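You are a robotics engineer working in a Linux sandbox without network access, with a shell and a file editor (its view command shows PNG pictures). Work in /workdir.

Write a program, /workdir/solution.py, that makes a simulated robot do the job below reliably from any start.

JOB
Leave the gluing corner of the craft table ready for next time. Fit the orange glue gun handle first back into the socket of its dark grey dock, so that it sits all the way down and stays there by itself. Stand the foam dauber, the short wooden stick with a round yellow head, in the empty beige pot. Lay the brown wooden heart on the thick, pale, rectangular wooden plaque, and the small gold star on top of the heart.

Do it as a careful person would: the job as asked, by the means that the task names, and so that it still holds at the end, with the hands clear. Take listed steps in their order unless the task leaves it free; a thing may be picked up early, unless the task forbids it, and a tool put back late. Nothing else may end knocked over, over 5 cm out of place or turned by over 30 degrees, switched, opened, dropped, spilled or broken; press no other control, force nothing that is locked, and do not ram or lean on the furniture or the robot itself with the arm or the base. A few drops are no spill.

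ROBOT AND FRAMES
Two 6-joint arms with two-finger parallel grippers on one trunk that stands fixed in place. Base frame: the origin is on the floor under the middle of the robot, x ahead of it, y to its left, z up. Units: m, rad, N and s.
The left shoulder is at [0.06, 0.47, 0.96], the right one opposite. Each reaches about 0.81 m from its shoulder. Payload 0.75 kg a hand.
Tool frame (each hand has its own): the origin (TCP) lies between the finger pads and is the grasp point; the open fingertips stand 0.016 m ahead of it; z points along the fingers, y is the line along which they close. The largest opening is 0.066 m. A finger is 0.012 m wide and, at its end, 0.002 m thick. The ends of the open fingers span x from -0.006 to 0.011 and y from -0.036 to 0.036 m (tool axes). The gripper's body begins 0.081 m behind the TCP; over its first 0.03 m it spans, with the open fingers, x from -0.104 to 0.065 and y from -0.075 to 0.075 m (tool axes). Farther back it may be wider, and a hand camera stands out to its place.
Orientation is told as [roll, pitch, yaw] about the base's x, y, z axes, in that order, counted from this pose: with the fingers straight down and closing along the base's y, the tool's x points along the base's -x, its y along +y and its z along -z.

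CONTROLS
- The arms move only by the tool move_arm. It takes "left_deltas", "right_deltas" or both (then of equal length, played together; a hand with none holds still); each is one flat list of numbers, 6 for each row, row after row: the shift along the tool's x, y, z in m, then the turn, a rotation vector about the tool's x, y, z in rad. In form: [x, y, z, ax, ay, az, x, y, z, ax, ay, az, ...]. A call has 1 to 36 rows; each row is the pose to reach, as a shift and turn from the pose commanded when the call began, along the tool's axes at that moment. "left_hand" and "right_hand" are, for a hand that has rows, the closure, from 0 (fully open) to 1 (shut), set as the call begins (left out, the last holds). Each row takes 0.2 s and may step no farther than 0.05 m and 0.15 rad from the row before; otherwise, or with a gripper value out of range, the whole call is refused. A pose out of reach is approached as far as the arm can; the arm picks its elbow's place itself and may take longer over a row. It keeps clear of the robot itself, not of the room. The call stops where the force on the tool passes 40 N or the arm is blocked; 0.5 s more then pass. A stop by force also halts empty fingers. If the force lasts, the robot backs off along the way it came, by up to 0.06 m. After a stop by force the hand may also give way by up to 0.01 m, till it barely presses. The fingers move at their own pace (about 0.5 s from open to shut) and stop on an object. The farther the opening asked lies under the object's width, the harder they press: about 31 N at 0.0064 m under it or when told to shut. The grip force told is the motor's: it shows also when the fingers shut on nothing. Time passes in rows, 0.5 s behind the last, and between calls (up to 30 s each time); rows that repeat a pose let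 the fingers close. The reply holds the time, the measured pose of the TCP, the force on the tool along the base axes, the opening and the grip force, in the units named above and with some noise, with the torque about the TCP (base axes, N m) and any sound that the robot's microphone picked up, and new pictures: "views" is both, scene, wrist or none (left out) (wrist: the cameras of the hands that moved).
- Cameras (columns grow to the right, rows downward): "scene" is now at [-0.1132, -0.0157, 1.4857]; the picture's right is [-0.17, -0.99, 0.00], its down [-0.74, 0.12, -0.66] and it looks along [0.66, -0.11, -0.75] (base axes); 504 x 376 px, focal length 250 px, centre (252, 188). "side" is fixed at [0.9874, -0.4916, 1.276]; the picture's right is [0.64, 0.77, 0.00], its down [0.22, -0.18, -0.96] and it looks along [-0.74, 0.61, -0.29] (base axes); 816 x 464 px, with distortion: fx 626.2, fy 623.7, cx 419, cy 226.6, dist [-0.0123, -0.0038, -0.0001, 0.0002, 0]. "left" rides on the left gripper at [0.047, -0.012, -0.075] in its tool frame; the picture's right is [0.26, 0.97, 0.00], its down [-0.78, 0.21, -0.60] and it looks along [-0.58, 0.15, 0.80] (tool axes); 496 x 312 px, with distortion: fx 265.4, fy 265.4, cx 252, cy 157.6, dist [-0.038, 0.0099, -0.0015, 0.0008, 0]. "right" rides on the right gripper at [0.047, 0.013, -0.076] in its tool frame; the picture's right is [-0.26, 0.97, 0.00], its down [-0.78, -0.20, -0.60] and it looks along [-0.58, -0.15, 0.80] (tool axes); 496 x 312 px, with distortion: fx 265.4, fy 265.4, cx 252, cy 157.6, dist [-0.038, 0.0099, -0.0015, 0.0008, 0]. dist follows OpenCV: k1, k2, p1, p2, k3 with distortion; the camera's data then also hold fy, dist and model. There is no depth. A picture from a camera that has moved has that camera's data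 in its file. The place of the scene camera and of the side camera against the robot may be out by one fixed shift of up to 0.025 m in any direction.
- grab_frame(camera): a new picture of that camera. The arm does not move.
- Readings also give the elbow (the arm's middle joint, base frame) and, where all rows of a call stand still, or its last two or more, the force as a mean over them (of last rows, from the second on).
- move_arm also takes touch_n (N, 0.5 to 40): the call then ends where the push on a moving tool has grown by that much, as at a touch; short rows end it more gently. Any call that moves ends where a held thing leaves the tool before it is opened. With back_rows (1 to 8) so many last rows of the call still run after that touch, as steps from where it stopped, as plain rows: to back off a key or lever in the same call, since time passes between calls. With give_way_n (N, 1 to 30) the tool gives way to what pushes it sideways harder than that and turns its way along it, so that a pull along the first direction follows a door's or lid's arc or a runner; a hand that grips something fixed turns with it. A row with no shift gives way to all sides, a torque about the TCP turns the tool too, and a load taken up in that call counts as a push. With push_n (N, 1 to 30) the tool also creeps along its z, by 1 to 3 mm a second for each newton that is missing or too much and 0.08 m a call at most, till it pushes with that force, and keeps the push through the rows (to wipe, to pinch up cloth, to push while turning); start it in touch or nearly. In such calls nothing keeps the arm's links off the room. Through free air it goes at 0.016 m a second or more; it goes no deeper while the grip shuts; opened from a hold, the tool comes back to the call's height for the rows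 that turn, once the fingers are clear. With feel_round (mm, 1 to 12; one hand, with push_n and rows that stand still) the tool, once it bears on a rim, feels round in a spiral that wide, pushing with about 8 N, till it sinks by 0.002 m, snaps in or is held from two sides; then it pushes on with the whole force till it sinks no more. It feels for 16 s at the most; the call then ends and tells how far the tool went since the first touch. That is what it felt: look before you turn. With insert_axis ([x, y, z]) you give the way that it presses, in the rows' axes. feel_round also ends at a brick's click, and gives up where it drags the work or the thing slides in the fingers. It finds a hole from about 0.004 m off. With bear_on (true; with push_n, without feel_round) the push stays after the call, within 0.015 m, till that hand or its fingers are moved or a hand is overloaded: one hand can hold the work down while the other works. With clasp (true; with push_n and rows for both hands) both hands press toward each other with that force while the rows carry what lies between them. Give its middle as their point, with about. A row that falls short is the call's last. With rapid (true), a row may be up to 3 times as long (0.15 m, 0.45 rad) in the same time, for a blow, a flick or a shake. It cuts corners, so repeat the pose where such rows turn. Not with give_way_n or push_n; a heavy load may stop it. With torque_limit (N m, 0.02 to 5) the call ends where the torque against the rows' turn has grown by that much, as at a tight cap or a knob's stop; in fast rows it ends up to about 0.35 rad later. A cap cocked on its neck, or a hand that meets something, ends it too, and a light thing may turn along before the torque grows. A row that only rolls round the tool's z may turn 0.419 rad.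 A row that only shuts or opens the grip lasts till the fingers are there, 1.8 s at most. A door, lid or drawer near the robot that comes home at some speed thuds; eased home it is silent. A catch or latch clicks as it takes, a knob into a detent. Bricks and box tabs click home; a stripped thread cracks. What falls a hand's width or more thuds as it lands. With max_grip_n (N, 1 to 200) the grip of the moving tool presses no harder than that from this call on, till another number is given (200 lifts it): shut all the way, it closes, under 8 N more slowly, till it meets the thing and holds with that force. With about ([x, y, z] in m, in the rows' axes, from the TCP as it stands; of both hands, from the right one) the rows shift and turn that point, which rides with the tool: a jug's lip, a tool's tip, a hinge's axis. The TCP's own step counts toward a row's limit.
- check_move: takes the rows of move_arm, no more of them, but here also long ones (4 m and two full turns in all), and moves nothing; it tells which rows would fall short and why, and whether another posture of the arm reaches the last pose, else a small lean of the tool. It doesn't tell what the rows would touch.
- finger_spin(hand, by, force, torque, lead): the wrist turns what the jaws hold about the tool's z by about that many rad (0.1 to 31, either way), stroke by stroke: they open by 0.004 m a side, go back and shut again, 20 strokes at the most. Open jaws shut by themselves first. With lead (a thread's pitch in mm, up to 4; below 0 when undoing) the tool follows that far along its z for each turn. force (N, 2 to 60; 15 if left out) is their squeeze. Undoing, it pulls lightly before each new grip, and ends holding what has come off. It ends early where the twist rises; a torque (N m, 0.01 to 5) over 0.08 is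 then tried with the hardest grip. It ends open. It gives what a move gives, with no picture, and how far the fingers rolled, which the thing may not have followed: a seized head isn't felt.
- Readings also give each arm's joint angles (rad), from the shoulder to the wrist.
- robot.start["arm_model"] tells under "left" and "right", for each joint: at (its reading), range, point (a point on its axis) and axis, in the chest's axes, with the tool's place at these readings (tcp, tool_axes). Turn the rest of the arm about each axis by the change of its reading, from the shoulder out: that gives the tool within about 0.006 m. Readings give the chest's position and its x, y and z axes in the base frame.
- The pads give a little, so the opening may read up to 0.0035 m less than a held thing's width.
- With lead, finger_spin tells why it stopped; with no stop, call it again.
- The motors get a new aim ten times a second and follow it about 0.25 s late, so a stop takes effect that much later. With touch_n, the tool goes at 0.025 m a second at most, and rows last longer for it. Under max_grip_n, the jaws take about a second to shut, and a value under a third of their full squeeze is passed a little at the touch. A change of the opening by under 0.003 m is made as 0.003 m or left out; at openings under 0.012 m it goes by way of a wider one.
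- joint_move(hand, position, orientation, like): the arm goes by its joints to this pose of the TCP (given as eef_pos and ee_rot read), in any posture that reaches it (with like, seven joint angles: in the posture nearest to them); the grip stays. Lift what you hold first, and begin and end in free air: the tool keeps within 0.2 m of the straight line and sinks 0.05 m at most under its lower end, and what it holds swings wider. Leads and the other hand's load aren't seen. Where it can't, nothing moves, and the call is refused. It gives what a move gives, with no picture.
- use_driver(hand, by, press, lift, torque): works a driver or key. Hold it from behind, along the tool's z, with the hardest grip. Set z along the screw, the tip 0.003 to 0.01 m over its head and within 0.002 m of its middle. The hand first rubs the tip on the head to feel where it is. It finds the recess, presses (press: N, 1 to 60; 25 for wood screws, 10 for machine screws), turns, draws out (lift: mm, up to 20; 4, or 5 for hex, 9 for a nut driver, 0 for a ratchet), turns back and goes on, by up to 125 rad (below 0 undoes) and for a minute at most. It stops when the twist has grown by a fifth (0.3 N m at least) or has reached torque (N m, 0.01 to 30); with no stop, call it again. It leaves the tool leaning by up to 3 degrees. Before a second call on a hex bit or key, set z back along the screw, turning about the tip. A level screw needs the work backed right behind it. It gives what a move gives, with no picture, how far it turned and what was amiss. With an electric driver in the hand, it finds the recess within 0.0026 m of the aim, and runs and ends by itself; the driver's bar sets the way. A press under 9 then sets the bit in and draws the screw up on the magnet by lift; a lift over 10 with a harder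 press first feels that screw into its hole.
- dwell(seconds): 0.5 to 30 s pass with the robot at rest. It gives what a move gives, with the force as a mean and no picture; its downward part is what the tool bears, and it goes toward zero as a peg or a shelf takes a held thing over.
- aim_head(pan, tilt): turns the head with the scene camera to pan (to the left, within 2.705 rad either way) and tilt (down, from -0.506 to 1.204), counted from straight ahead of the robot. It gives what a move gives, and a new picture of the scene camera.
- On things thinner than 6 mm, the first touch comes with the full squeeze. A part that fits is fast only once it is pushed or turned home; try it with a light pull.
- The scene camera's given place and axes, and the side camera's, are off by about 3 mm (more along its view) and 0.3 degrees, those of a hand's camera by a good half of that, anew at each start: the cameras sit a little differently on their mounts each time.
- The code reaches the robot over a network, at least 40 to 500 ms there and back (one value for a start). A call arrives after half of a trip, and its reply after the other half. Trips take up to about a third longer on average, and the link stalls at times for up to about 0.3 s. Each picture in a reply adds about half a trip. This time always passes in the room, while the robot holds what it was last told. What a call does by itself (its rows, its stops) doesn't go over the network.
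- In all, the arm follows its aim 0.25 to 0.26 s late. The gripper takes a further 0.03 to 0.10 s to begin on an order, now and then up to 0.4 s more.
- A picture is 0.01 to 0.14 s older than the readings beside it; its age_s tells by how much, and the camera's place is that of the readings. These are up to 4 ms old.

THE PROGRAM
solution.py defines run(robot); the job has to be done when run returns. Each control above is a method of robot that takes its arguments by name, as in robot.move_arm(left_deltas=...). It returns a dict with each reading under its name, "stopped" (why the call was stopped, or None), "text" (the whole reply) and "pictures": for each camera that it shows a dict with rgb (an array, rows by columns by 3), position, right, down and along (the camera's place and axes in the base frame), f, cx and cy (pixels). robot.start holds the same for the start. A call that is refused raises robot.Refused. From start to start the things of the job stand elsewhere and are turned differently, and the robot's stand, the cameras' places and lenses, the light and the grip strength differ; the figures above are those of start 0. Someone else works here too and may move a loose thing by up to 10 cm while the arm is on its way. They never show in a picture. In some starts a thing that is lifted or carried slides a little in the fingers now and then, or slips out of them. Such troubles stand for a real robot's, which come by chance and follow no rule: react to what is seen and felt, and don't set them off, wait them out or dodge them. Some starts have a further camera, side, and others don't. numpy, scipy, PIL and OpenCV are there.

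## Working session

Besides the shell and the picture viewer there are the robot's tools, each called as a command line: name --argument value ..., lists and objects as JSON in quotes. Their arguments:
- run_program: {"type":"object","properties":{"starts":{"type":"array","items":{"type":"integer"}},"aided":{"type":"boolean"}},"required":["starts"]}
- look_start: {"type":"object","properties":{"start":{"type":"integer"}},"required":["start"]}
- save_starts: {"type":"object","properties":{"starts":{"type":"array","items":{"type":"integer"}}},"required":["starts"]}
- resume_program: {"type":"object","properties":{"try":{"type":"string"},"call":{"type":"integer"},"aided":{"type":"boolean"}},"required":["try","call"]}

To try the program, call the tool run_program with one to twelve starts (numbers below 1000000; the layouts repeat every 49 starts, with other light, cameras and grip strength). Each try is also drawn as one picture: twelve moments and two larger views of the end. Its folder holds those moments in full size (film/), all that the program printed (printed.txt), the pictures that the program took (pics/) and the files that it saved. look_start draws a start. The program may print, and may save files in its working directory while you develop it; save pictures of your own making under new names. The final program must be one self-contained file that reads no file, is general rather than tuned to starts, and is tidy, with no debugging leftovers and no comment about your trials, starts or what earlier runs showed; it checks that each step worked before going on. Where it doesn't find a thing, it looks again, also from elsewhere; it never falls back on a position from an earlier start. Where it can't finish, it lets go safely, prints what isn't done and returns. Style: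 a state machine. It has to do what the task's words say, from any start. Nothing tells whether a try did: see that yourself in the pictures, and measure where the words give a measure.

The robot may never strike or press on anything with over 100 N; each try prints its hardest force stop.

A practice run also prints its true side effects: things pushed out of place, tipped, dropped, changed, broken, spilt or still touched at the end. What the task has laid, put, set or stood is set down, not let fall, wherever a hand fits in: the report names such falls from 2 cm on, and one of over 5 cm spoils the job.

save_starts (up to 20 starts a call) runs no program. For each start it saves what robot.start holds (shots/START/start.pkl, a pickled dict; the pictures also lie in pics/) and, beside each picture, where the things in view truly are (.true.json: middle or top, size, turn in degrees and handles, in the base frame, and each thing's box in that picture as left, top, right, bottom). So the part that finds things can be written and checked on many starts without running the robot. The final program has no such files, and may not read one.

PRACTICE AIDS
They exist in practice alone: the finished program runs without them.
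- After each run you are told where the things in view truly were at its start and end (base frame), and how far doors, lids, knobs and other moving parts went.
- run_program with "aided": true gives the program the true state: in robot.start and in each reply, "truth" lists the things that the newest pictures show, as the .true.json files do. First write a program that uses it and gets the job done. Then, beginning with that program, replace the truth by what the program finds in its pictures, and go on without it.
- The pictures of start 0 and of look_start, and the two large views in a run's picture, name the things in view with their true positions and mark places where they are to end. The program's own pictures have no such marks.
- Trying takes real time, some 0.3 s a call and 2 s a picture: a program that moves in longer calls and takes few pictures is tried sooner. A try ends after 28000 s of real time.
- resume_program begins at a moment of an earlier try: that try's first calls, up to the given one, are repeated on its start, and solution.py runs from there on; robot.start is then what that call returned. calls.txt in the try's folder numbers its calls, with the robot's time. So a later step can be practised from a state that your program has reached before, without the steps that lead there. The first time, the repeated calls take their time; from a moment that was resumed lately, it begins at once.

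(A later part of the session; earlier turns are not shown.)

```bash
cd /workdir; cat src/p4_world.py
```

```text
# ---------------------------------------------------------------------------------- the filter

BLOCKS = [(side, part) for side in SIDES for part in ('joints', 'flex', 'mount')] + ['scene', *SHAPES]
SLOT = {block: np.arange(6 * k, 6 * k + 6) for k, block in enumerate(BLOCKS)}
STATES = 6 * len(BLOCKS)
IDENTITY = np.eye(4)


def spread(shifts, degrees):
    """The covariance of a pose from its standard deviations."""
    return np.diag(np.r_[np.broadcast_to(shifts, 3), np.broadcast_to(degrees, 3) * DEG] ** 2)


FLEX = spread(0.0008, 0.2)
NEWLY_FOUND = spread((0.015, 0.015, 0.0004), (0.3, 0.3, 12))
SET_DOWN = spread((0.003, 0.003, 0.0015), (1.2, 1.2, 4))
IN_FINGERS = spread((0.002, 0.0008, 0.002), (2.5, 5, 2.5))

# The three edges of a finger that its own camera sees against the room.
FINGER_EDGES = np.array([((0.0058, 0.0001, 0.0159), (0.0008, 0.0001, 0.0159)),
                         ((-0.0039, 0.0007, 0.0098), (-0.0176, 0.0045, -0.0289)),
                         ((0.0092, 0.0052, 0.0096), (0.0162, 0.0198, -0.0246))])


class Evidence(namedtuple('Evidence', 'share edges colour')):
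    """The share of a thing's outline in view, and the shares of that and of its colours that a picture bears out."""

    @property
    def score(self):
        return self.edges * (0.55 + 0.45 * self.colour)


# Under the first score a thing is gone; over the second it is seen; over the third it is accepted at a new place.
SCORES = {'dock': (0.25, 0.40, 0.52), 'gun': (0.22, 0.38, 0.52), 'heart': (0.25, 0.42, 0.56), 'pot': (0.25, 0.42, 0.52),
          'dauber': (0.25, 0.42, 0.52), 'plaque': (0.20, 0.35, 0.48), 'star': (0.20, 0.36, 0.50)}


def read_pose(reply, side):
    T = shift(reply[f'{side}_eef_pos'])
    T[:3, :3] = Rotation.from_euler('xyz', reply[f'{side}_ee_rot']).as_matrix()
    return T @ FINGERS_DOWN


class World:
    """The true poses of hands, cameras and things, as far as readings and pictures tell them.

    An arm's state is an offset for each joint, a small flex of the tool that fades as the arm moves,
    and the error of its camera's mount. A thing's state nudges a base pose, on the table or in a hand.
    """

    def __init__(self, start):
        self.x, self.P = np.zeros(STATES), np.zeros((STATES, STATES))
        self.base, self.holder, self.known, self.confirmed = {}, {}, set(), set()
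        self.q, self.opening, self.overview = {}, {}, None
        self.reset('scene', spread(0.013, 0.4))
        for side in SIDES:
            self.reset((side, 'joints'), np.diag(np.radians([1.2, 0.8, 0.8, 3.2, 1.0, 3.0]) ** 2))
            self.reset((side, 'flex'), FLEX)
            self.reset((side, 'mount'), spread(0.0018, 0.25))
        self.read(start)
        self.mount = {side: inv(read_pose(start, side)) @ View(side, start['pictures'][side]).given for side in SIDES}

    def fork(self):
        twin = copy.copy(self)
        for field in ('x', 'P', 'base', 'holder', 'known'):
            setattr(twin, field, getattr(self, field).copy())
        return twin

    def reset(self, block, covariance):
        slot = SLOT[block]
        self.x[slot] = self.P[slot] = self.P[:, slot] = 0
        self.loosen(block, covariance)

    def loosen(self, block, covariance):
        self.P[np.ix_(SLOT[block], SLOT[block])] += covariance

    def read(self, reply):
        """Takes in the arms' readings."""
        for side in SIDES:
            q = joint_angles(side, read_pose(reply, side))
            travel = norm(q - self.q.get(side, q))
            kept, flex = math.exp(-travel / 0.5), SLOT[side, 'flex']
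            self.x[flex] *= kept
            self.P[flex] *= kept
            self.P[:, flex] *= kept
            self.loosen((side, 'flex'), (1 - kept ** 2) * FLEX)
            self.loosen((side, 'joints'), travel * (0.05 * DEG) ** 2 * np.eye(6))
            self.q[side], self.opening[side] = q, reply[f'{side}_grip_width']

    # Poses, at the present state or at another one.

    def joints(self, side):
        return self.q[side] + self.x[SLOT[side, 'joints']]

    def tool(self, side, x=None):
        x = self.x if x is None else x
        return tool_pose(side, self.q[side] + x[SLOT[side, 'joints']]) @ nudge(IDENTITY, x[SLOT[side, 'flex']])

    def readings_for(self, side, tool):
        """The joint readings at which the tool truly has this pose."""
        unflexed = tool @ inv(nudge(IDENTITY, self.x[SLOT[side, 'flex']]))
        return joint_angles(side, unflexed) - self.x[SLOT[side, 'joints']]

    def camera(self, view, x):
        if view.camera == 'scene':
            return nudge(view.given, x[SLOT['scene']])
        side = view.camera
        return self.tool(side, x) @ nudge(inv(tool_pose(side, self.q[side])) @ view.given, x[SLOT[side, 'mount']])

    def in_hand(self, name):
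        return nudge(self.base[name], self.x[SLOT[name]])

    def thing(self, name, x=None):
        x = self.x if x is None else x
        T = nudge(self.base[name], x[SLOT[name]])
        return self.tool(self.holder[name], x) @ T if name in self.holder else T

    def things(self, without=()):
        """The poses of the things that aren't held, also of those that have gone missing from there."""
        return {name: self.thing(name) for name in self.base if name not in without and name not in self.holder}

    def arm(self, side, with_load=False):
        load = [(SHAPES[name].solids, self.thing(name)) for name in self.holder if self.holder[name] == side]
        return arm_parts(side, self.joints(side), self.opening[side]) + (load if with_load else [])

    def jacobian(self, pose_at, blocks):
        J, here = np.zeros((6, STATES)), pose_at(self.x)
        for k in np.concatenate([SLOT[block] for block in blocks if block in SLOT]):
            x = self.x.copy()
            x[k] += 1e-4
            J[:, k] = difference(pose_at(x), here) / 1e-4
        return J

    def thing_jacobian(self, name):
        side = self.holder.get(name)
        return self.jacobian(lambda x: self.thing(name, x), [name, (side, 'joints'), (side, 'flex')])

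    def camera_jacobian(self, view):
        blocks = [view.camera] + [(view.camera, part) for part in ('joints', 'flex', 'mount')]
        return self.jacobian(lambda x: self.camera(view, x), blocks)

    # What happens to things.

    def put(self, name, pose, covariance):
        self.holder.pop(name, None)
        self.base[name] = pose
        self.known.add(name)
        self.reset(name, covariance)

    def hold(self, name, side, in_hand):
        self.put(name, in_hand, np.zeros((6, 6)))
        self.holder[name] = side
        self.may_slide(name, 1.0)

    def may_slide(self, name, scale):
        """Allows for a held thing having shifted or turned about the fingertips."""
        lever = np.eye(6)
        lever[:3, 3:] = np.cross(np.eye(3), self.in_hand(name)[:3, 3] - PAD).T
        self.loosen(name, scale ** 2 * lever @ IN_FINGERS @ lever.T)

    # Pictures.

    def prepare(self, view):
        """Sets a view's pose, masks the robot in it and samples the table's colour."""
        view.pose = self.camera(view, self.x)
        view.blocked[:] = 0
        for side in SIDES:
            doubt = math.sqrt(self.P[(SLOT[side, 'joints'][3],) * 2]) * 0.3 + 0.006
            parts = self.arm(side)
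            if side == view.camera:
                parts = [(FINGER_BODY, T) for T in finger_poses(self.tool(side), self.opening[side])]
                doubt = 0.0012 + 2 * math.sqrt(self.P[(SLOT[side, 'mount'][0],) * 2])
            for body, T in parts:
                for frame in body.frames:
                    view.block(apply(T, frame), min(doubt / view.pixel_size(T[:3, 3]), 30))
        table = self.table_points(0.012, 0.012)
        view.sample_table(table[self.unhidden(view, table)])

    def table_points(self, step, margin):
        """Points on the free part of the table's corner, or all over the work area while the dock is unknown."""
        points = grid(*WORK_AREA, step) + TABLE * Z
        if 'dock' not in self.known:
            return points
        local = apply(inv(self.thing('dock')), points)
        return points[(CORNER.gaps(local) < -margin) & (FITTINGS.gaps(local) > margin)]

    def unhidden(self, view, points):
        shown = view.shows(points)
        for name in self.known:
            T = inv(self.thing(name))
            if shown.any():
                shown[shown] = ~SHAPES[name].solids.hides(apply(T, view.eye), apply(T, points[shown]))
        return shown

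    def outline(self, view, name):
        """A thing's visible edge samples, in its own frame, and their share of all that could show from there."""
        T, shape = self.thing(name), SHAPES[name]
        eye = apply(inv(T), view.eye)
        points, directions = shape.contour(eye)
        shown, covered = self.unhidden(view, apply(T, points)), shape.solids.hides(eye, points)
        if CONTAINER.get(name) in self.known:
            into = inv(self.thing(CONTAINER[name])) @ T
            if norm(into[:2, 3]) < 0.03:
                covered |= SHAPES[CONTAINER[name]].solids.hides(apply(into, eye), apply(into, points))
        return points[shown], directions[shown], shown.sum() / max((~covered).sum(), 1)

    def evidence(self, view, name):
        T, shape = self.thing(name), SHAPES[name]
        points, directions, share = self.outline(view, name)
        if len(points) < 8:
            return Evidence(0.0, 0.0, 0.0)
        points = apply(T, points)
        offsets, strengths = view.find_edges(view.project(points), view.across(points, directions @ T[:3, :3].T)[0], 2)
        tolerance = max(0.9, 0.0008 / view.pixel_size(points.mean(0)))
        edges = np.mean(view.sureness(strengths) * np.exp(-(offsets / tolerance) ** 4))
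        spots = apply(T, shape.spot)
        shown = self.unhidden(view, spots + unit(view.eye - spots) * shape.spot_depth[:, None])
        shown &= np.bincount(shape.spot_colour, shown)[shape.spot_colour] > 1
        colour = view.colour_fit(spots[shown], shape.spot_colour[shown], np.zeros((1, 3)))[0] if shown.any() else 0.6
        return Evidence(share, edges, colour)

    def is_gone(self, view, name):
        evidence = self.evidence(view, name)
        return evidence.share > 0.4 and evidence.score < SCORES[name][0]

    def correct(self, prior, J, errors, weights, scale):
        """One robust step from the present state toward the measured errors; returns the information used."""
        step = np.zeros(STATES)
        for _ in range(4):
            weighted = J.T * (weights / (1 + ((errors - J @ step) / scale) ** 2) ** 2)
            information = weighted @ J
            step = np.linalg.solve(np.eye(STATES) + self.P @ information, self.P @ weighted @ errors + prior - self.x)
        self.x = self.x + step
        return information

    def settle_on(self, information):
        self.P = np.linalg.solve(np.eye(STATES) + self.P @ information, self.P)
        self.P = (self.P + self.P.T) / 2

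    @staticmethod
    def edge_rows(view, points, directions, pose, pose_jacobian, camera_jacobian):
        """Pixels and normals of edge samples given in a moving frame, and how the state shifts them."""
        points = apply(pose, points)
        normals, rates = view.across(points, directions @ pose[:3, :3].T)
        J = (np.c_[rates, np.cross(points - pose[:3, 3], rates)] @ pose_jacobian
             - np.c_[rates, np.cross(points - view.eye, rates)] @ camera_jacobian)
        return view.project(points), normals, J

    def fit(self, view, names, reaches, prior=None):
        """Updates the state from the edges of these things, seeking them within ever smaller reaches."""
        prior = self.x.copy() if prior is None else prior
        camera, moves = self.camera_jacobian(view), {name: self.thing_jacobian(name) for name in names}
        information = np.zeros((STATES, STATES))
        for count, reach in enumerate(reaches):
            view.pose = self.camera(view, self.x)
            if count % 3 == 0:
                outlines = {name: self.outline(view, name)[:2] for name in names}
            rows = [self.edge_rows(view, *outlines[name], self.thing(name), moves[name], camera) for name in names]
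            if sum(len(row[0]) for row in rows) < 8:
                break
            pixels, normals, J = (np.concatenate(column) for column in zip(*rows))
            offsets, strengths = view.find_edges(pixels, normals, reach)
            information = self.correct(prior, J, offsets, 0.6 * view.sureness(strengths), 0.4 + 0.3 * reach)
        self.settle_on(information)
        view.pose = self.camera(view, self.x)

    def fit_fingers(self, view):
        """Finds where a hand's camera sits from the edges of the open fingers."""
        side, prior = view.camera, self.x.copy()
        points = np.concatenate([np.linspace(a, b, count) for (a, b), count in zip(FINGER_EDGES, (4, 12, 12))])
        directions = np.repeat(unit(FINGER_EDGES[:, 1] - FINGER_EDGES[:, 0]), (4, 12, 12), 0)
        camera = self.camera_jacobian(view)
        moves = self.jacobian(lambda x: self.tool(side, x), [(side, 'joints'), (side, 'flex')])
        for reach in (14, 10, 7, 5, 3, 3):
            view.pose = self.camera(view, self.x)
            rows = [self.edge_rows(view, apply(T, points), directions @ T[:3, :3].T, self.tool(side), moves, camera)
                    for T in finger_poses(IDENTITY, self.opening[side])]
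            pixels, normals, J = (np.concatenate(column) for column in zip(*rows))
            offsets = view.find_edges(pixels, normals, reach)[0]
            beside = [view.at(view.image, pixels + (offsets + d)[:, None] * normals).max(1) for d in (-4, 4)]
            clear = ((np.minimum(*beside) < 0.5) & (np.maximum(*beside) > 0.62)
                     & ((pixels > 8) & (pixels < view.size - 8)).all(1))
            information = self.correct(prior, J, offsets, 0.6 * clear, reach / 3)
        self.settle_on(information)

    def align(self, view, names):
        """Where the camera's pose is much in doubt, brings the outlines of the things roughly onto the picture."""
        camera, prior = self.camera_jacobian(view), self.x.copy()
        outlines = {name: self.outline(view, name) for name in names}
        names = [name for name in names if len(outlines[name][0])]
        if not names:
            return
        points = np.vstack([apply(self.thing(name), outlines[name][0]) for name in names])
        directions = np.vstack([outlines[name][1] @ self.thing(name)[:3, :3].T for name in names])
        moves = {name: self.thing_jacobian(name) for name in names}

        def rows():
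            found = [self.edge_rows(view, outlines[name][0], np.tile(axis @ self.thing(name)[:3, :3], (len(outlines[name][0]), 1)),
                                    self.thing(name), moves[name], camera)
                     for axis in view.pose[:3, :2].T for name in names]
            return (np.concatenate(column) for column in zip(*found))

        J = list(rows())[2]
        doubt = np.sqrt(np.median(((J @ self.P) * J).sum(1)))
        if doubt < 2.5:
            return
        span, start, best = int(min(3.5 * doubt + 4, 75)), view.pose, (-1.0, None)
        maps = np.pad(view.edge_maps(3), ((0, 0), (2 * span, 2 * span), (2 * span, 2 * span)), constant_values=0.15)
        for roll in np.linspace(-1, 1, 9) * min(0.8 * doubt, 8) * DEG:
            view.pose = start @ turn(roll * Z)
            pixels = np.clip(np.round(view.project(points)), -span, view.size + span - 1).astype(int)
            total = sum(maps[layer, row + span:row + 3 * span + 1, column + span:column + 3 * span + 1]
                        for layer, (column, row) in zip(view.edge_layers(points, directions), pixels))
            if total.max() > best[0]:
                best = (total.max(), view.project(points) + np.unravel_index(total.argmax(), total.shape)[::-1] - span)
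        for _ in range(3):
            view.pose = self.camera(view, self.x)
            pixels, normals, J = rows()
            self.correct(prior, J, ((np.vstack([best[1]] * 2) - pixels) * normals).sum(1), 4.0 / len(J), 1e3)
        view.pose = self.camera(view, self.x)

    def track(self, view):
        """Refines the state from the known things in a view; returns those that it bears out."""
        names = sorted(name for name in self.known if self.outline(view, name)[2] > 0.15)
        start = self.fork()
        start.align(view, sorted(self.known - set(self.holder)))
        for _ in range(3):
            trial = start.fork()
            trial.fit(view, names, (6, 5, 4, 3, 2.5, 2, 2), self.x)
            seen = [name for name in names if trial.evidence(view, name).score > SCORES[name][1]]
            if seen == names or not seen:
                break
            names = seen
        if seen:
            self.x, self.P = trial.x, trial.P
        view.pose = self.camera(view, self.x)
        return set(seen)

    def trials(self, view, name, poses):
        """The states that result from fitting a thing at each of the poses, with scores, if they are plausible."""
        for pose in poses:
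            trial = self.fork()
            if name in self.holder:
                trial.hold(name, self.holder[name], inv(self.tool(self.holder[name])) @ pose)
            else:
                trial.put(name, pose, NEWLY_FOUND)
            reach = np.clip(0.004 / view.pixel_size(pose[:3, 3]), 2, 8)
            trial.fit(view, [name], np.linspace(reach, 2, 6))
            evidence = trial.evidence(view, name)
            view.pose = self.camera(view, self.x)
            if evidence.share > (0.2 if name in self.holder else 0.5) and evidence.colour > 0.45 and not trial.overlaps(name):
                yield evidence.score, trial

    def adopt(self, view, name, trials):
        """Goes over to the best of the trials, if the picture bears it out well, and better than the old place."""
        score, trial = max(trials, key=lambda option: option[0], default=(0, None))
        needed = max(SCORES[name][2], self.evidence(view, name).score + 0.15 if name in self.known else 0)
        if score > needed:
            vars(self).update(vars(trial))
            view.pose = self.camera(view, self.x)
        return score > needed

    def overlaps(self, name):
        """Whether a thing would stand inside another that is not made to take it."""
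        points = apply(self.thing(name), SHAPES[name].solids.points)
        return any(SHAPES[other].solids.gap(apply(inv(self.thing(other)), points)) < -0.004
                   for other in self.known - set(self.holder) - {name, CONTAINER.get(name)} if CONTAINER.get(other) != name)

    def unexplained(self, view, name, bearer):
        """The view without the edges of the other things, and without all of those that would cover a flat one."""
        view = view.fork()
        for other in self.known - {name}:
            T, shape = self.thing(other), SHAPES[other]
            if SHAPES[name].height < 0.02 and other != bearer and BEARERS.get(other, [[None]])[0][0] != name:
                for frame in shape.solids.frames:
                    view.block(apply(T, frame), 1.5)
            elif bearer != CONTAINER.get(name, '') or other != bearer:
                points, directions, _ = self.outline(view, other)
                for point, direction in zip(points, directions):
                    view.block(apply(T, point + np.outer((-0.004, 0, 0.004), direction)), 1.5)
        return view

    def search(self, view, name, near=None, fallen=False):
        """Seeks a thing on the table, all over its corner or near a point, and on the things that can bear it."""
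        shape, places = SHAPES[name], grid(*WORK_AREA, 0.004) + TABLE * Z
        if name != 'dock':
            places = self.table_points(0.003 if name == 'star' else 0.004, 0.008)
        if near is not None:
            places = places[norm(places[:, :2] - near[:2], axis=1) < 0.15]
        places = places[view.shows(places + shape.height / 2 * Z)] - TABLE * Z
        surfaces = [(None, TABLE, places)]
        for other, height in BEARERS.get(name, ()):
            if other in self.known and other not in self.holder:
                T = self.thing(other)
                below = apply(inv(T), places + (T[2, 3] + height - 0.002) * Z)
                surfaces.append((other, T[2, 3] + height, places[SHAPES[other].solids.gaps(below) < 0]))
        trials = []
        for bearer, height, places in surfaces:
            if len(places):
                rest_of_view = self.unexplained(view, name, bearer)
                for rest in shape.rests[:None if fallen else 1]:
                    poses = rest_of_view.candidates(name, resting_poses(name, height, rest), places, 3 if bearer else 7)
                    trials += self.trials(rest_of_view, name, poses)
        return self.adopt(view, name, trials)

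    def search_in_hand(self, view, name):
        """Seeks a held thing that has slid along the fingers or turned between them."""
        tool, in_hand = self.tool(self.holder[name]), self.in_hand(name)
        poses = [tool @ shift(PAD) @ turn(pitch * DEG * Y) @ turn(yaw * DEG * Z) @ shift(-PAD) @ in_hand
                 for pitch in range(-36, 37, 4) for yaw in (-14, -7, 0, 7, 14)]
        slides = grid((-0.014, -0.014), (0.014, 0.014), 0.002) @ tool[:3, [0, 2, 1]].T
        return self.adopt(view, name, self.trials(view, name, view.candidates(name, poses, slides, 5)))

    def see(self, view, wanted, fallen=()):
        """Takes in a picture; returns the things seen. Wanted things, and those that are gone, are sought in it."""
        side = view.camera
        if side in SIDES and self.opening[side] > 0.05 and side not in self.holder.values():
            if self.P[(SLOT[side, 'mount'][0],) * 2] > 0.0003 ** 2:
                self.fit_fingers(view)
        for name in self.known - set(self.holder):
            self.loosen(name, spread((0.0002, 0.0002, 0), (0, 0, 0.1)))
        self.prepare(view)
        seen = self.track(view)
        for name in [name for name in SHAPES if name not in seen]:
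            if name in self.holder:
                found = name in wanted and self.search_in_hand(view, name)
            elif name in self.known:
                doubtful = self.outline(view, name)[2] > 0.3 if name in wanted else self.is_gone(view, name)
                near = self.thing(name)[:3, 3] if name in self.confirmed else None
                found = doubtful and self.search(view, name, near, name in fallen)
            else:
                found = name in wanted and self.search(view, name, fallen=name in fallen)
            seen |= {name} if found else set()
        if side == 'scene' and not self.holder:
            self.overview = view
        return seen

    def bare_spots(self, name):
        """Where a thing may be stood for a while: where it is, and where the overview shows bare table."""
        view, spots = self.overview, [np.r_[self.thing(name)[:2, 3], TABLE]]
        around = np.vstack([0.02 * circle(Z, 6), 0.042 * circle(Z, 12)])
        places = self.table_points(0.025, 0.04)
        bare = view.mean_of(view.colour_maps(), list(COLOURS).index('pale'), around, places)
        return spots + list(places[bare > 0.9])
```

```bash
cd /workdir; cat src/p5_planning.py src/p6_motion.py
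```

```text
# ---------------------------------------------------------------------------------- planning

STAND_OFF = 0.07
SAFE_HEIGHT = 0.11   # at which hand and load pass over things that may have been moved unseen

# One carry: a hand, its grasp, the poses in which the thing may end, and whether that is only a stop on the way.
Leg = namedtuple('Leg', 'side grasp goals relay')


class Clutter:
    """What one arm, and the thing that it holds, must keep clear of."""

    def __init__(self, world, side, without=(), other_parked=False, loaded=True):
        self.side = side
        self.held = [(SHAPES[name].solids, world.in_hand(name)) for name in world.holder
                     if loaded and world.holder[name] == side]
        self.points = np.vstack([apply(T, SHAPES[name].solids.points) for name, T in world.things(without).items()] + [-Z])
        other = arm_parts(OTHER[side], PARKED, OPEN) if other_parked else world.arm(OTHER[side], with_load=True)
        self.other_arm = cKDTree(np.vstack([apply(T, body.points) for body, T in other]))
        self.into_dock = inv(world.thing('dock')) if 'dock' in world.known else None

    def parts(self, q, opening):
        parts = arm_parts(self.side, q, opening)
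        return parts + [(body, parts[2][1] @ in_hand) for body, in_hand in self.held]

    def height(self, q, opening):
        """How high the hand and its load are above the table."""
        return min(apply(T, body.corners)[:, 2].min() for body, T in self.parts(q, opening)[2:]) - TABLE

    def gap(self, q, opening, floor):
        """The least clearance at joint angles q; floor is the height from which it counts for fingers and load."""
        gaps = []
        for (body, T), height in zip(self.parts(q, opening), (0.03, 0.08, max(floor, 0.015), floor, floor, floor)):
            points = apply(T, body.points[::3])
            near = self.points[norm(self.points - points.mean(0), axis=1) < 0.22]
            gaps += [body.gap((near - T[:3, 3]) @ T[:3, :3]), apply(T, body.corners)[:, 2].min() - TABLE - height,
                     self.other_arm.query(points[::2], distance_upper_bound=0.1)[0].min() - 0.035]
            if self.into_dock is not None:
                gaps.append(FITTINGS.gap(apply(self.into_dock, points)))
        return min(gaps)

    def gap_at(self, tool, opening, floor=-1.0):
        return self.gap(joint_angles(self.side, tool), opening, floor)


def backed_off(tool, distance):
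    """Tool poses moved back and up, in the plane between the fingers."""
    up = Z - tool[..., :3, 1] * tool[..., 2:3, 1]
    out = tool.copy()
    out[..., :3, 3] += distance * unit(up - tool[..., :3, 2])
    return out


def reach_cost(side, tool, rise, slack=0.0):
    """The strain of working at tool poses: there, lifted, and backed off."""
    return (strain(side, tool, slack) + 0.3 * strain(side, shift(rise * Z) @ tool, slack + 0.03)
            + 0.2 * strain(side, backed_off(tool, STAND_OFF), slack + 0.03))


def swing_cost(side, start, end):
    """The cost of rolling the wrist between two tool poses; a long roll would tip the load."""
    roll = np.abs(joint_angles(side, start)[..., 5] - joint_angles(side, end)[..., 5])
    return np.where(roll < 2.4, 0.15 * roll ** 2, np.inf)


def goal_poses(step, support):
    """The poses in which the step's thing may end; the gun's nozzle belongs over the drip pad."""
    yaws = [0] if step.thing == 'gun' else range(0, 360, 10)
    return np.array([support @ shift(step.seat) @ turn(yaw * DEG * Z) for yaw in yaws])


def lowest_first(costs, count):
    """The indices of the lowest finite costs."""
    order = np.argsort(costs, axis=None)[:count]
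    return [np.unravel_index(k, costs.shape) for k in order if np.isfinite(costs.flat[k])]


class CarryPlanner:
    """Chooses hand and grasp for a step, with a stop for a new grasp where one carry can't do it."""

    def __init__(self, world, step):
        self.world, self.step, self.name, self.grasps = world, step, step.thing, GRASPS[step.thing]
        self.clutter = {side: Clutter(world, side, step[:2], other_parked=True, loaded=False) for side in SIDES}
        self.support, self.rise = world.thing(step.support), step.rim + HOVER
        self.support_points = apply(self.support, SHAPES[step.support].solids.points)

    def crowding(self, side, thing, tool, opening, least=0.005):
        """The cost of having little room round the hand at a thing's place; infinite if it would touch."""
        lowest = min(apply(T, FINGER_BODY.corners)[:, 2].min() for T in finger_poses(tool, opening))
        if lowest < TABLE - 0.002:
            return np.inf
        gap = 1.0
        own = apply(thing, SHAPES[self.name].solids.points)
        for pose in (tool, backed_off(tool, 0.012), backed_off(tool, 0.035), backed_off(tool, STAND_OFF)):
            parts = [(FINGER_BODY, T) for T in finger_poses(pose, opening)] + [(HAND_BODY, pose)]
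            rests_on = self.support_points[self.support_points[:, 2] > thing[2, 3] + 0.003]
            gap = min(gap, self.clutter[side].gap_at(pose, opening),
                      *(body.gap(apply(inv(T), rests_on)) + 0.003 for body, T in parts))
            if gap < least or min(body.gap(apply(inv(T), own)) for body, T in parts) < 0.001:
                return np.inf
        return (max(0.025 - gap, 0) / 0.011) ** 2

    def best_end(self, side, grasp, poses, opening, start=None, least=0.005, slack=0.0):
        """The cost and the pose of the easiest of several places for a thing that is held in this grasp."""
        costs = reach_cost(side, poses @ grasp, self.rise, slack)
        if start is not None:
            costs += swing_cost(side, start, poses @ grasp)
        best = (np.inf, None)
        for k in lowest_first(costs, 14):
            if costs[k] < best[0]:
                best = cheaper(best, (costs[k] + self.crowding(side, poses[k], poses[k] @ grasp, opening, least), poses[k]))
        return best

    def plan(self, shunned=()):
        """The next leg, or None; shunned lists hands and grasps that have failed."""
        now, goals = self.world.thing(self.name), goal_poses(self.step, self.support)
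        costs = {side: self.grasps.costs.copy() for side in SIDES}
        for side, grasp in shunned:
            costs[side] += 2.0 * (norm(self.grasps.poses[:, :3, :3] - grasp[:3, :3], axis=(1, 2)) < 0.5)
        best = (np.inf, None)
        picks, places = now @ self.grasps.poses, goals[:, None] @ self.grasps.poses
        for side in SIDES:
            pick = costs[side] + reach_cost(side, picks, self.rise)
            place = (reach_cost(side, places, self.rise) + swing_cost(side, picks, places)).min(0)
            for k, in lowest_first(pick + place, 120):
                if pick[k] + place[k] < best[0]:
                    grasp = self.grasps.poses[k]
                    cost = pick[k] + self.crowding(side, now, picks[k], self.grasps.opening)
                    if cost < best[0]:
                        cost += self.best_end(side, grasp, goals, self.grasps.release, picks[k])[0]
                    best = cheaper(best, (cost, Leg(side, grasp, goals, False)))
        if best[0] > 6:
            best = cheaper(best, self.plan_relay(now, goals, costs))
        return best[1]

    def free_stops(self):
        """Upright poses on the bare table that leave the thing some room."""
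        points, shape = np.vstack([self.clutter['left'].points, self.support_points]), SHAPES[self.name]
        yaws = np.array([turn(yaw * DEG * Z) for yaw in range(0, 360, 15)])
        stops = []
        for spot in self.world.bare_spots(self.name):
            near = points[norm(points[:, :2] - spot[:2], axis=1) < shape.extent + 0.03]
            stops += [T for T in shift(spot) @ yaws if shape.solids.gap((near - T[:3, 3]) @ T[:3, :3]) > 0.015]
        return np.array(stops).reshape(-1, 4, 4)

    def best_stop(self, side, grasp, origin):
        """A place on the table for a held thing that can't go on in this grasp; failing that, where it came from."""
        stop = self.best_end(side, grasp, self.free_stops(), self.grasps.release, self.world.tool(side))[1]
        return origin if stop is None else stop

    def half_relay(self, ends, opening, costs, stops):
        """Hands and grasps that work at one of the ends, and a table of their costs with each of the stops."""
        options, table = [], []
        for side in SIDES:
            bound = costs[side] + reach_cost(side, ends[:, None] @ self.grasps.poses, self.rise).min(0)
            tried = ((k, *self.best_end(side, self.grasps.poses[k], ends, opening)) for k, in lowest_first(bound, 400))
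            for k, cost, end in itertools.islice((option for option in tried if option[1] < np.inf), 40):
                grasp = self.grasps.poses[k]
                swing = swing_cost(side, end @ grasp, stops @ grasp) if len(ends) == 1 else 0
                options.append((side, grasp))
                table.append(costs[side][k] + cost + reach_cost(side, stops @ grasp, HOVER) + swing)
        return options, np.array(table + [np.full(len(stops), np.inf)])

    def plan_relay(self, now, goals, costs):
        """The cost of two legs by way of a stop on the table, and the first of them."""
        stops, best = self.free_stops(), (np.inf, None)
        halves = (self.half_relay(now[None], self.grasps.opening, costs, stops),
                  self.half_relay(goals, self.grasps.release, costs, stops))
        bound = sum(table.min(0) for _, table in halves)
        for s, in lowest_first(bound, 100):
            if bound[s] >= best[0]:
                break
            chosen = [cheaper(*((table[k, s] + self.crowding(options[k][0], stops[s], stops[s] @ options[k][1],
                                                              self.grasps.opening), options[k])
                                for k, in lowest_first(table[:, s], 4))) for options, table in halves]
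            turned = np.array([stops[s] @ turn(yaw * DEG * Z) for yaw in (0, -5, 5)])
            best = cheaper(best, (chosen[0][0] + chosen[1][0], Leg(*chosen[0][1], turned, True)))
        return best


def joint_path(vias, step):
    """Joint angles along straight pieces between the vias, no more than step apart."""
    pieces = [np.linspace(a, b, int(norm((b - a) * [1, 1, 0.7, 0.4, 0.4, 0.3]) / step) + 2)[1:]
              for a, b in zip(vias, vias[1:])]
    return np.vstack(pieces)


def find_route(clutter, start, goal, opening):
    """A free way between two postures, as a list of vias: straight, over the top, or round about."""
    floor = min(0.03 if clutter.held else 0.16, clutter.height(start, opening), clutter.height(goal, opening)) - 0.025
    need = min(0.022, clutter.gap(start, opening, floor) - 0.003, clutter.gap(goal, opening, floor) - 0.003)
    lift, draw = np.array([0, -1, 0, 0, 0.5, 0]), np.array([0, -1, 1, 0, 0, 0])
    ends = [tool_pose(clutter.side, q) for q in (start, goal)]
    rises = [max(SAFE_HEIGHT - clutter.height(q, opening), 0) for q in (start, goal)]
    raised = [joint_angles(clutter.side, shift(rise * Z) @ T) for rise, T in zip(rises, ends) if rise > 0.01]
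    ways = [raised, []] if norm(ends[0][:2, 3] - ends[1][:2, 3]) > 0.05 else [[]]
    for a in (0.06, 0.12, 0.2, 0.3, 0.45, 0.6):
        for up in (lift, (lift + draw) / 2, draw):
            ways += [[(start + goal) / 2 + a * up], [start + a * up, goal + a * up]]
    chance = np.random.default_rng(0)
    for _ in range(40):
        ways.append([q + chance.uniform(0, 0.5) * lift + chance.normal(0, 0.15, 6) for q in (start, goal)])
    for way in ways:
        path = joint_path([start, *way, goal], 0.035)
        easy = all(np.isfinite(strain(clutter.side, tool_pose(clutter.side, q), 0.12)) for q in way)
        if easy and all(clutter.gap(q, opening, floor) >= need for q in np.vstack([path[2::5], path])):
            return [start, *way, goal]
    return None


def viewpoints(world, side, target, distance, elevation, avoid=()):
    """Tool poses that give this hand's camera a free view of the target, the best first.

    Views along the directions in avoid come late.
    """
    rolls = np.array([turn(roll * DEG * Z) @ turn(-5 * DEG * X) for roll in range(0, 360, 20)])
    cameras, costs = [], []
    for scale, rise, heading in itertools.product((0.85, 1, 1.2, 1.45), range(20, 90, 10), range(0, 360, 15)):
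        outward = turn(heading * DEG * Z) @ turn((90 + rise) * DEG * Y)
        cameras.append(shift(target) @ outward @ shift(-scale * distance * Z) @ rolls)
        again = sum(10 * max(outward[:3, 2] @ direction - 0.7, 0) for direction in avoid)
        costs.append((math.log(scale) / 0.25) ** 2 + ((rise - elevation) / 20) ** 2 + again)
    cameras = np.concatenate(cameras)
    tools = cameras @ inv(world.mount[side])
    travel = norm(joint_angles(side, tools) - world.joints(side), axis=1)
    costs = np.repeat(costs, len(rolls)) + strain(side, tools) + 0.4 * travel
    clutter = Clutter(world, side)
    screens = [(SHAPES[name].solids, T) for name, T in world.things().items()] + world.arm(OTHER[side])
    screens = [(body, inv(T)) for body, T in screens if body.gap(apply(inv(T), target[None])) > 0.02]
    aims = target + np.vstack([0.02 * circle(Z, 4), 0 * Z])
    for k, in lowest_first(costs, 400):
        eye = cameras[k][:3, 3]
        hidden = np.any([body.hides(apply(T, eye), apply(T, aims)) for body, T in screens], axis=0)
        if hidden.sum() <= 1 and clutter.gap_at(tools[k], OPEN, floor=0.06) > 0.035:
            yield tools[k]


# ---------------------------------------------------------------------------------- moving

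FAST, GENTLE, SLOW = 0.036, 0.016, 0.006   # metres a row


class Setback(Exception):
    """A step didn't go as planned."""


class Lag:
    """How far each joint's reading trails its command: by a sag, and by friction against the way it last turned."""

    def __init__(self):
        friction = np.array([0.003, 0.016, 0.0045, 0.003, 0.005, 0.004])
        self.mean = np.c_[[0, 0.004, 0.002, 0, 0, 0], friction]
        self.P = np.array([np.diag([0.01, 0.3 * play]) ** 2 for play in friction])
        self.heading = np.zeros(6)

    def at(self, heading):
        return self.mean[:, 0] - heading * self.mean[:, 1]

    def learn(self, lag, wanted, moved):
        """Takes in the lag after a move; a joint that has stuck has more friction than its lag shows."""
        stuck = (abs(wanted) > 0.002) & (moved / np.where(wanted, wanted, 1) < 0.3)
        self.P[:, 0, 0] += 0.0015 ** 2 + (0.02 * norm(wanted)) ** 2
        H = np.c_[np.ones(6), -self.heading]
        PH = np.einsum('jab,jb->ja', self.P, H)
        gain = PH / ((H * PH).sum(1) + np.where(abs(wanted) > 0.002, 0.002, 0.01) ** 2)[:, None]
        self.mean += gain * (lag - 0.003 * stuck * self.heading - self.at(self.heading))[:, None]
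        self.mean[:, 1] = np.clip(self.mean[:, 1], 0, 0.03)
        self.P -= gain[:, :, None] * PH[:, None, :]


class Driver:
    """Moves the arms to true poses, making up for the sag and the friction of their joints."""

    def __init__(self, robot, world):
        self.robot, self.world = robot, world
        self.aim = {side: world.q[side].copy() for side in SIDES}
        self.lag = {side: Lag() for side in SIDES}

    def call(self, control, **arguments):
        try:
            reply = getattr(self.robot, control)(**arguments)
        except self.robot.Refused as refusal:
            raise Setback(f'{control} was refused: {refusal}') from refusal
        if 'left_eef_pos' in reply:
            self.world.read(reply)
        return reply

    def picture(self, camera):
        """A picture together with fresh readings."""
        side, views = (camera, 'wrist') if camera in SIDES else (next(iter(self.world.holder.values()), 'left'), 'scene')
        return View(camera, self.send(side, [self.aim[side]], views=views)['pictures'][camera])

    def send(self, side, aims, **options):
        """One call that commands these joint angles, a row for each."""
        origin = inv(tool_pose(side, self.aim[side]))
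        rows = [difference(origin @ tool_pose(side, q), IDENTITY) for q in aims]
        reply = self.call('move_arm', **{f'{side}_deltas': np.ravel(rows).tolist()}, **options)
        self.aim[side] = aims[-1]
        trouble = reply['stopped'] or ('out of reach' in reply['text'] and 'out of reach')
        if trouble:
            self.lag[side].heading[:] = 0
            self.aim[side] = self.world.q[side].copy()
            raise Setback(f'the {side} arm was stopped: {trouble}')
        for name, holder in self.world.holder.items():
            if f'{holder}_hand' not in options and self.world.opening[holder] < GRASPS[name].widths[0]:
                raise Setback(f'the {name} has slipped out')
        return reply

    def follow(self, side, path, pace, in_touch=False, **options):
        """Moves the joint readings along a finely spaced path, easing in and out."""
        lag, start = self.lag[side], self.world.q[side]
        aims = [self.aim[side]]
        for before, q in zip([start, *path], path):
            lag.heading = np.clip(lag.heading + (q - before) / 0.002, -1, 1)
            aims.append(q - lag.at(lag.heading))
        poses = [tool_pose(side, q) for q in aims]
        steps = np.array([difference(a, b) for a, b in zip(poses[1:], poses)])
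        effort = np.maximum(norm(steps[:, :3], axis=1) / pace, norm(steps[:, 3:], axis=1) / min(4 * pace, 0.115))
        marks = np.r_[0, np.cumsum(effort + 1e-9)]
        paces = np.minimum(np.convolve(np.ones(math.ceil(marks[-1])), [0.3, 0.4, 0.3]), 1)
        times = np.cumsum(paces) / paces.sum() * marks[-1]
        rows = np.array([np.interp(times, marks, column) for column in np.transpose(aims)]).T
        rows = np.vstack([rows, rows[-1], rows[-1]])
        for chunk in np.array_split(rows, math.ceil(len(rows) / 24)):
            self.send(side, chunk, **options)
        if not in_touch:
            lag.learn(self.world.q[side] - self.aim[side], path[-1] - start, self.world.q[side] - start)

    def travel(self, side, goal, **options):
        """Goes by a free route to true joint angles."""
        world = self.world
        clutter = Clutter(world, side)
        vias = find_route(clutter, world.joints(side), goal, world.opening[side] if clutter.held else OPEN)
        if vias is None:
            raise Setback(f'there is no free way for the {side} arm')
        path = joint_path(vias, 0.02) + world.q[side] - world.joints(side)
        self.follow(side, path, 0.7 * FAST if clutter.held else FAST, **options)

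    def slide(self, side, target, pace, **options):
        """Goes in a straight line to a true tool pose."""
        start = self.world.tool(side)
        step = difference(target, start)
        count = int(max(norm(step[:3]) / 0.005, norm(step[3:]) / 0.03)) + 1
        poses = np.array([nudge(start, step * (k + 1) / count) for k in range(count)])
        if not np.isfinite(strain(side, poses[-1], 0.14)):
            raise Setback(f'the {side} arm would be overstretched')
        self.follow(side, self.world.readings_for(side, poses), pace, **options)

    def arrive(self, side, target, pace, sideways, upright, point=PAD, **options):
        """Slides to a pose and corrects until a point of the tool is within both tolerances; returns what it is off."""
        for _ in range(4):
            self.slide(side, target, pace, **options)
            error = apply(self.world.tool(side), point) - apply(target, point)
            if norm(error[:2]) < sideways and abs(error[2]) < upright:
                break
            pace, options = SLOW, {}
        return error

    def set_fingers(self, side, opening, force=200):
        self.send(side, [self.aim[side]] * 5, **{f'{side}_hand': float(1 - opening / OPEN)}, max_grip_n=force)

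    def park(self, side):
        if norm(self.world.q[side] - PARKED) > 0.2:
            self.travel(side, PARKED, **{f'{side}_hand': 0.0})
```

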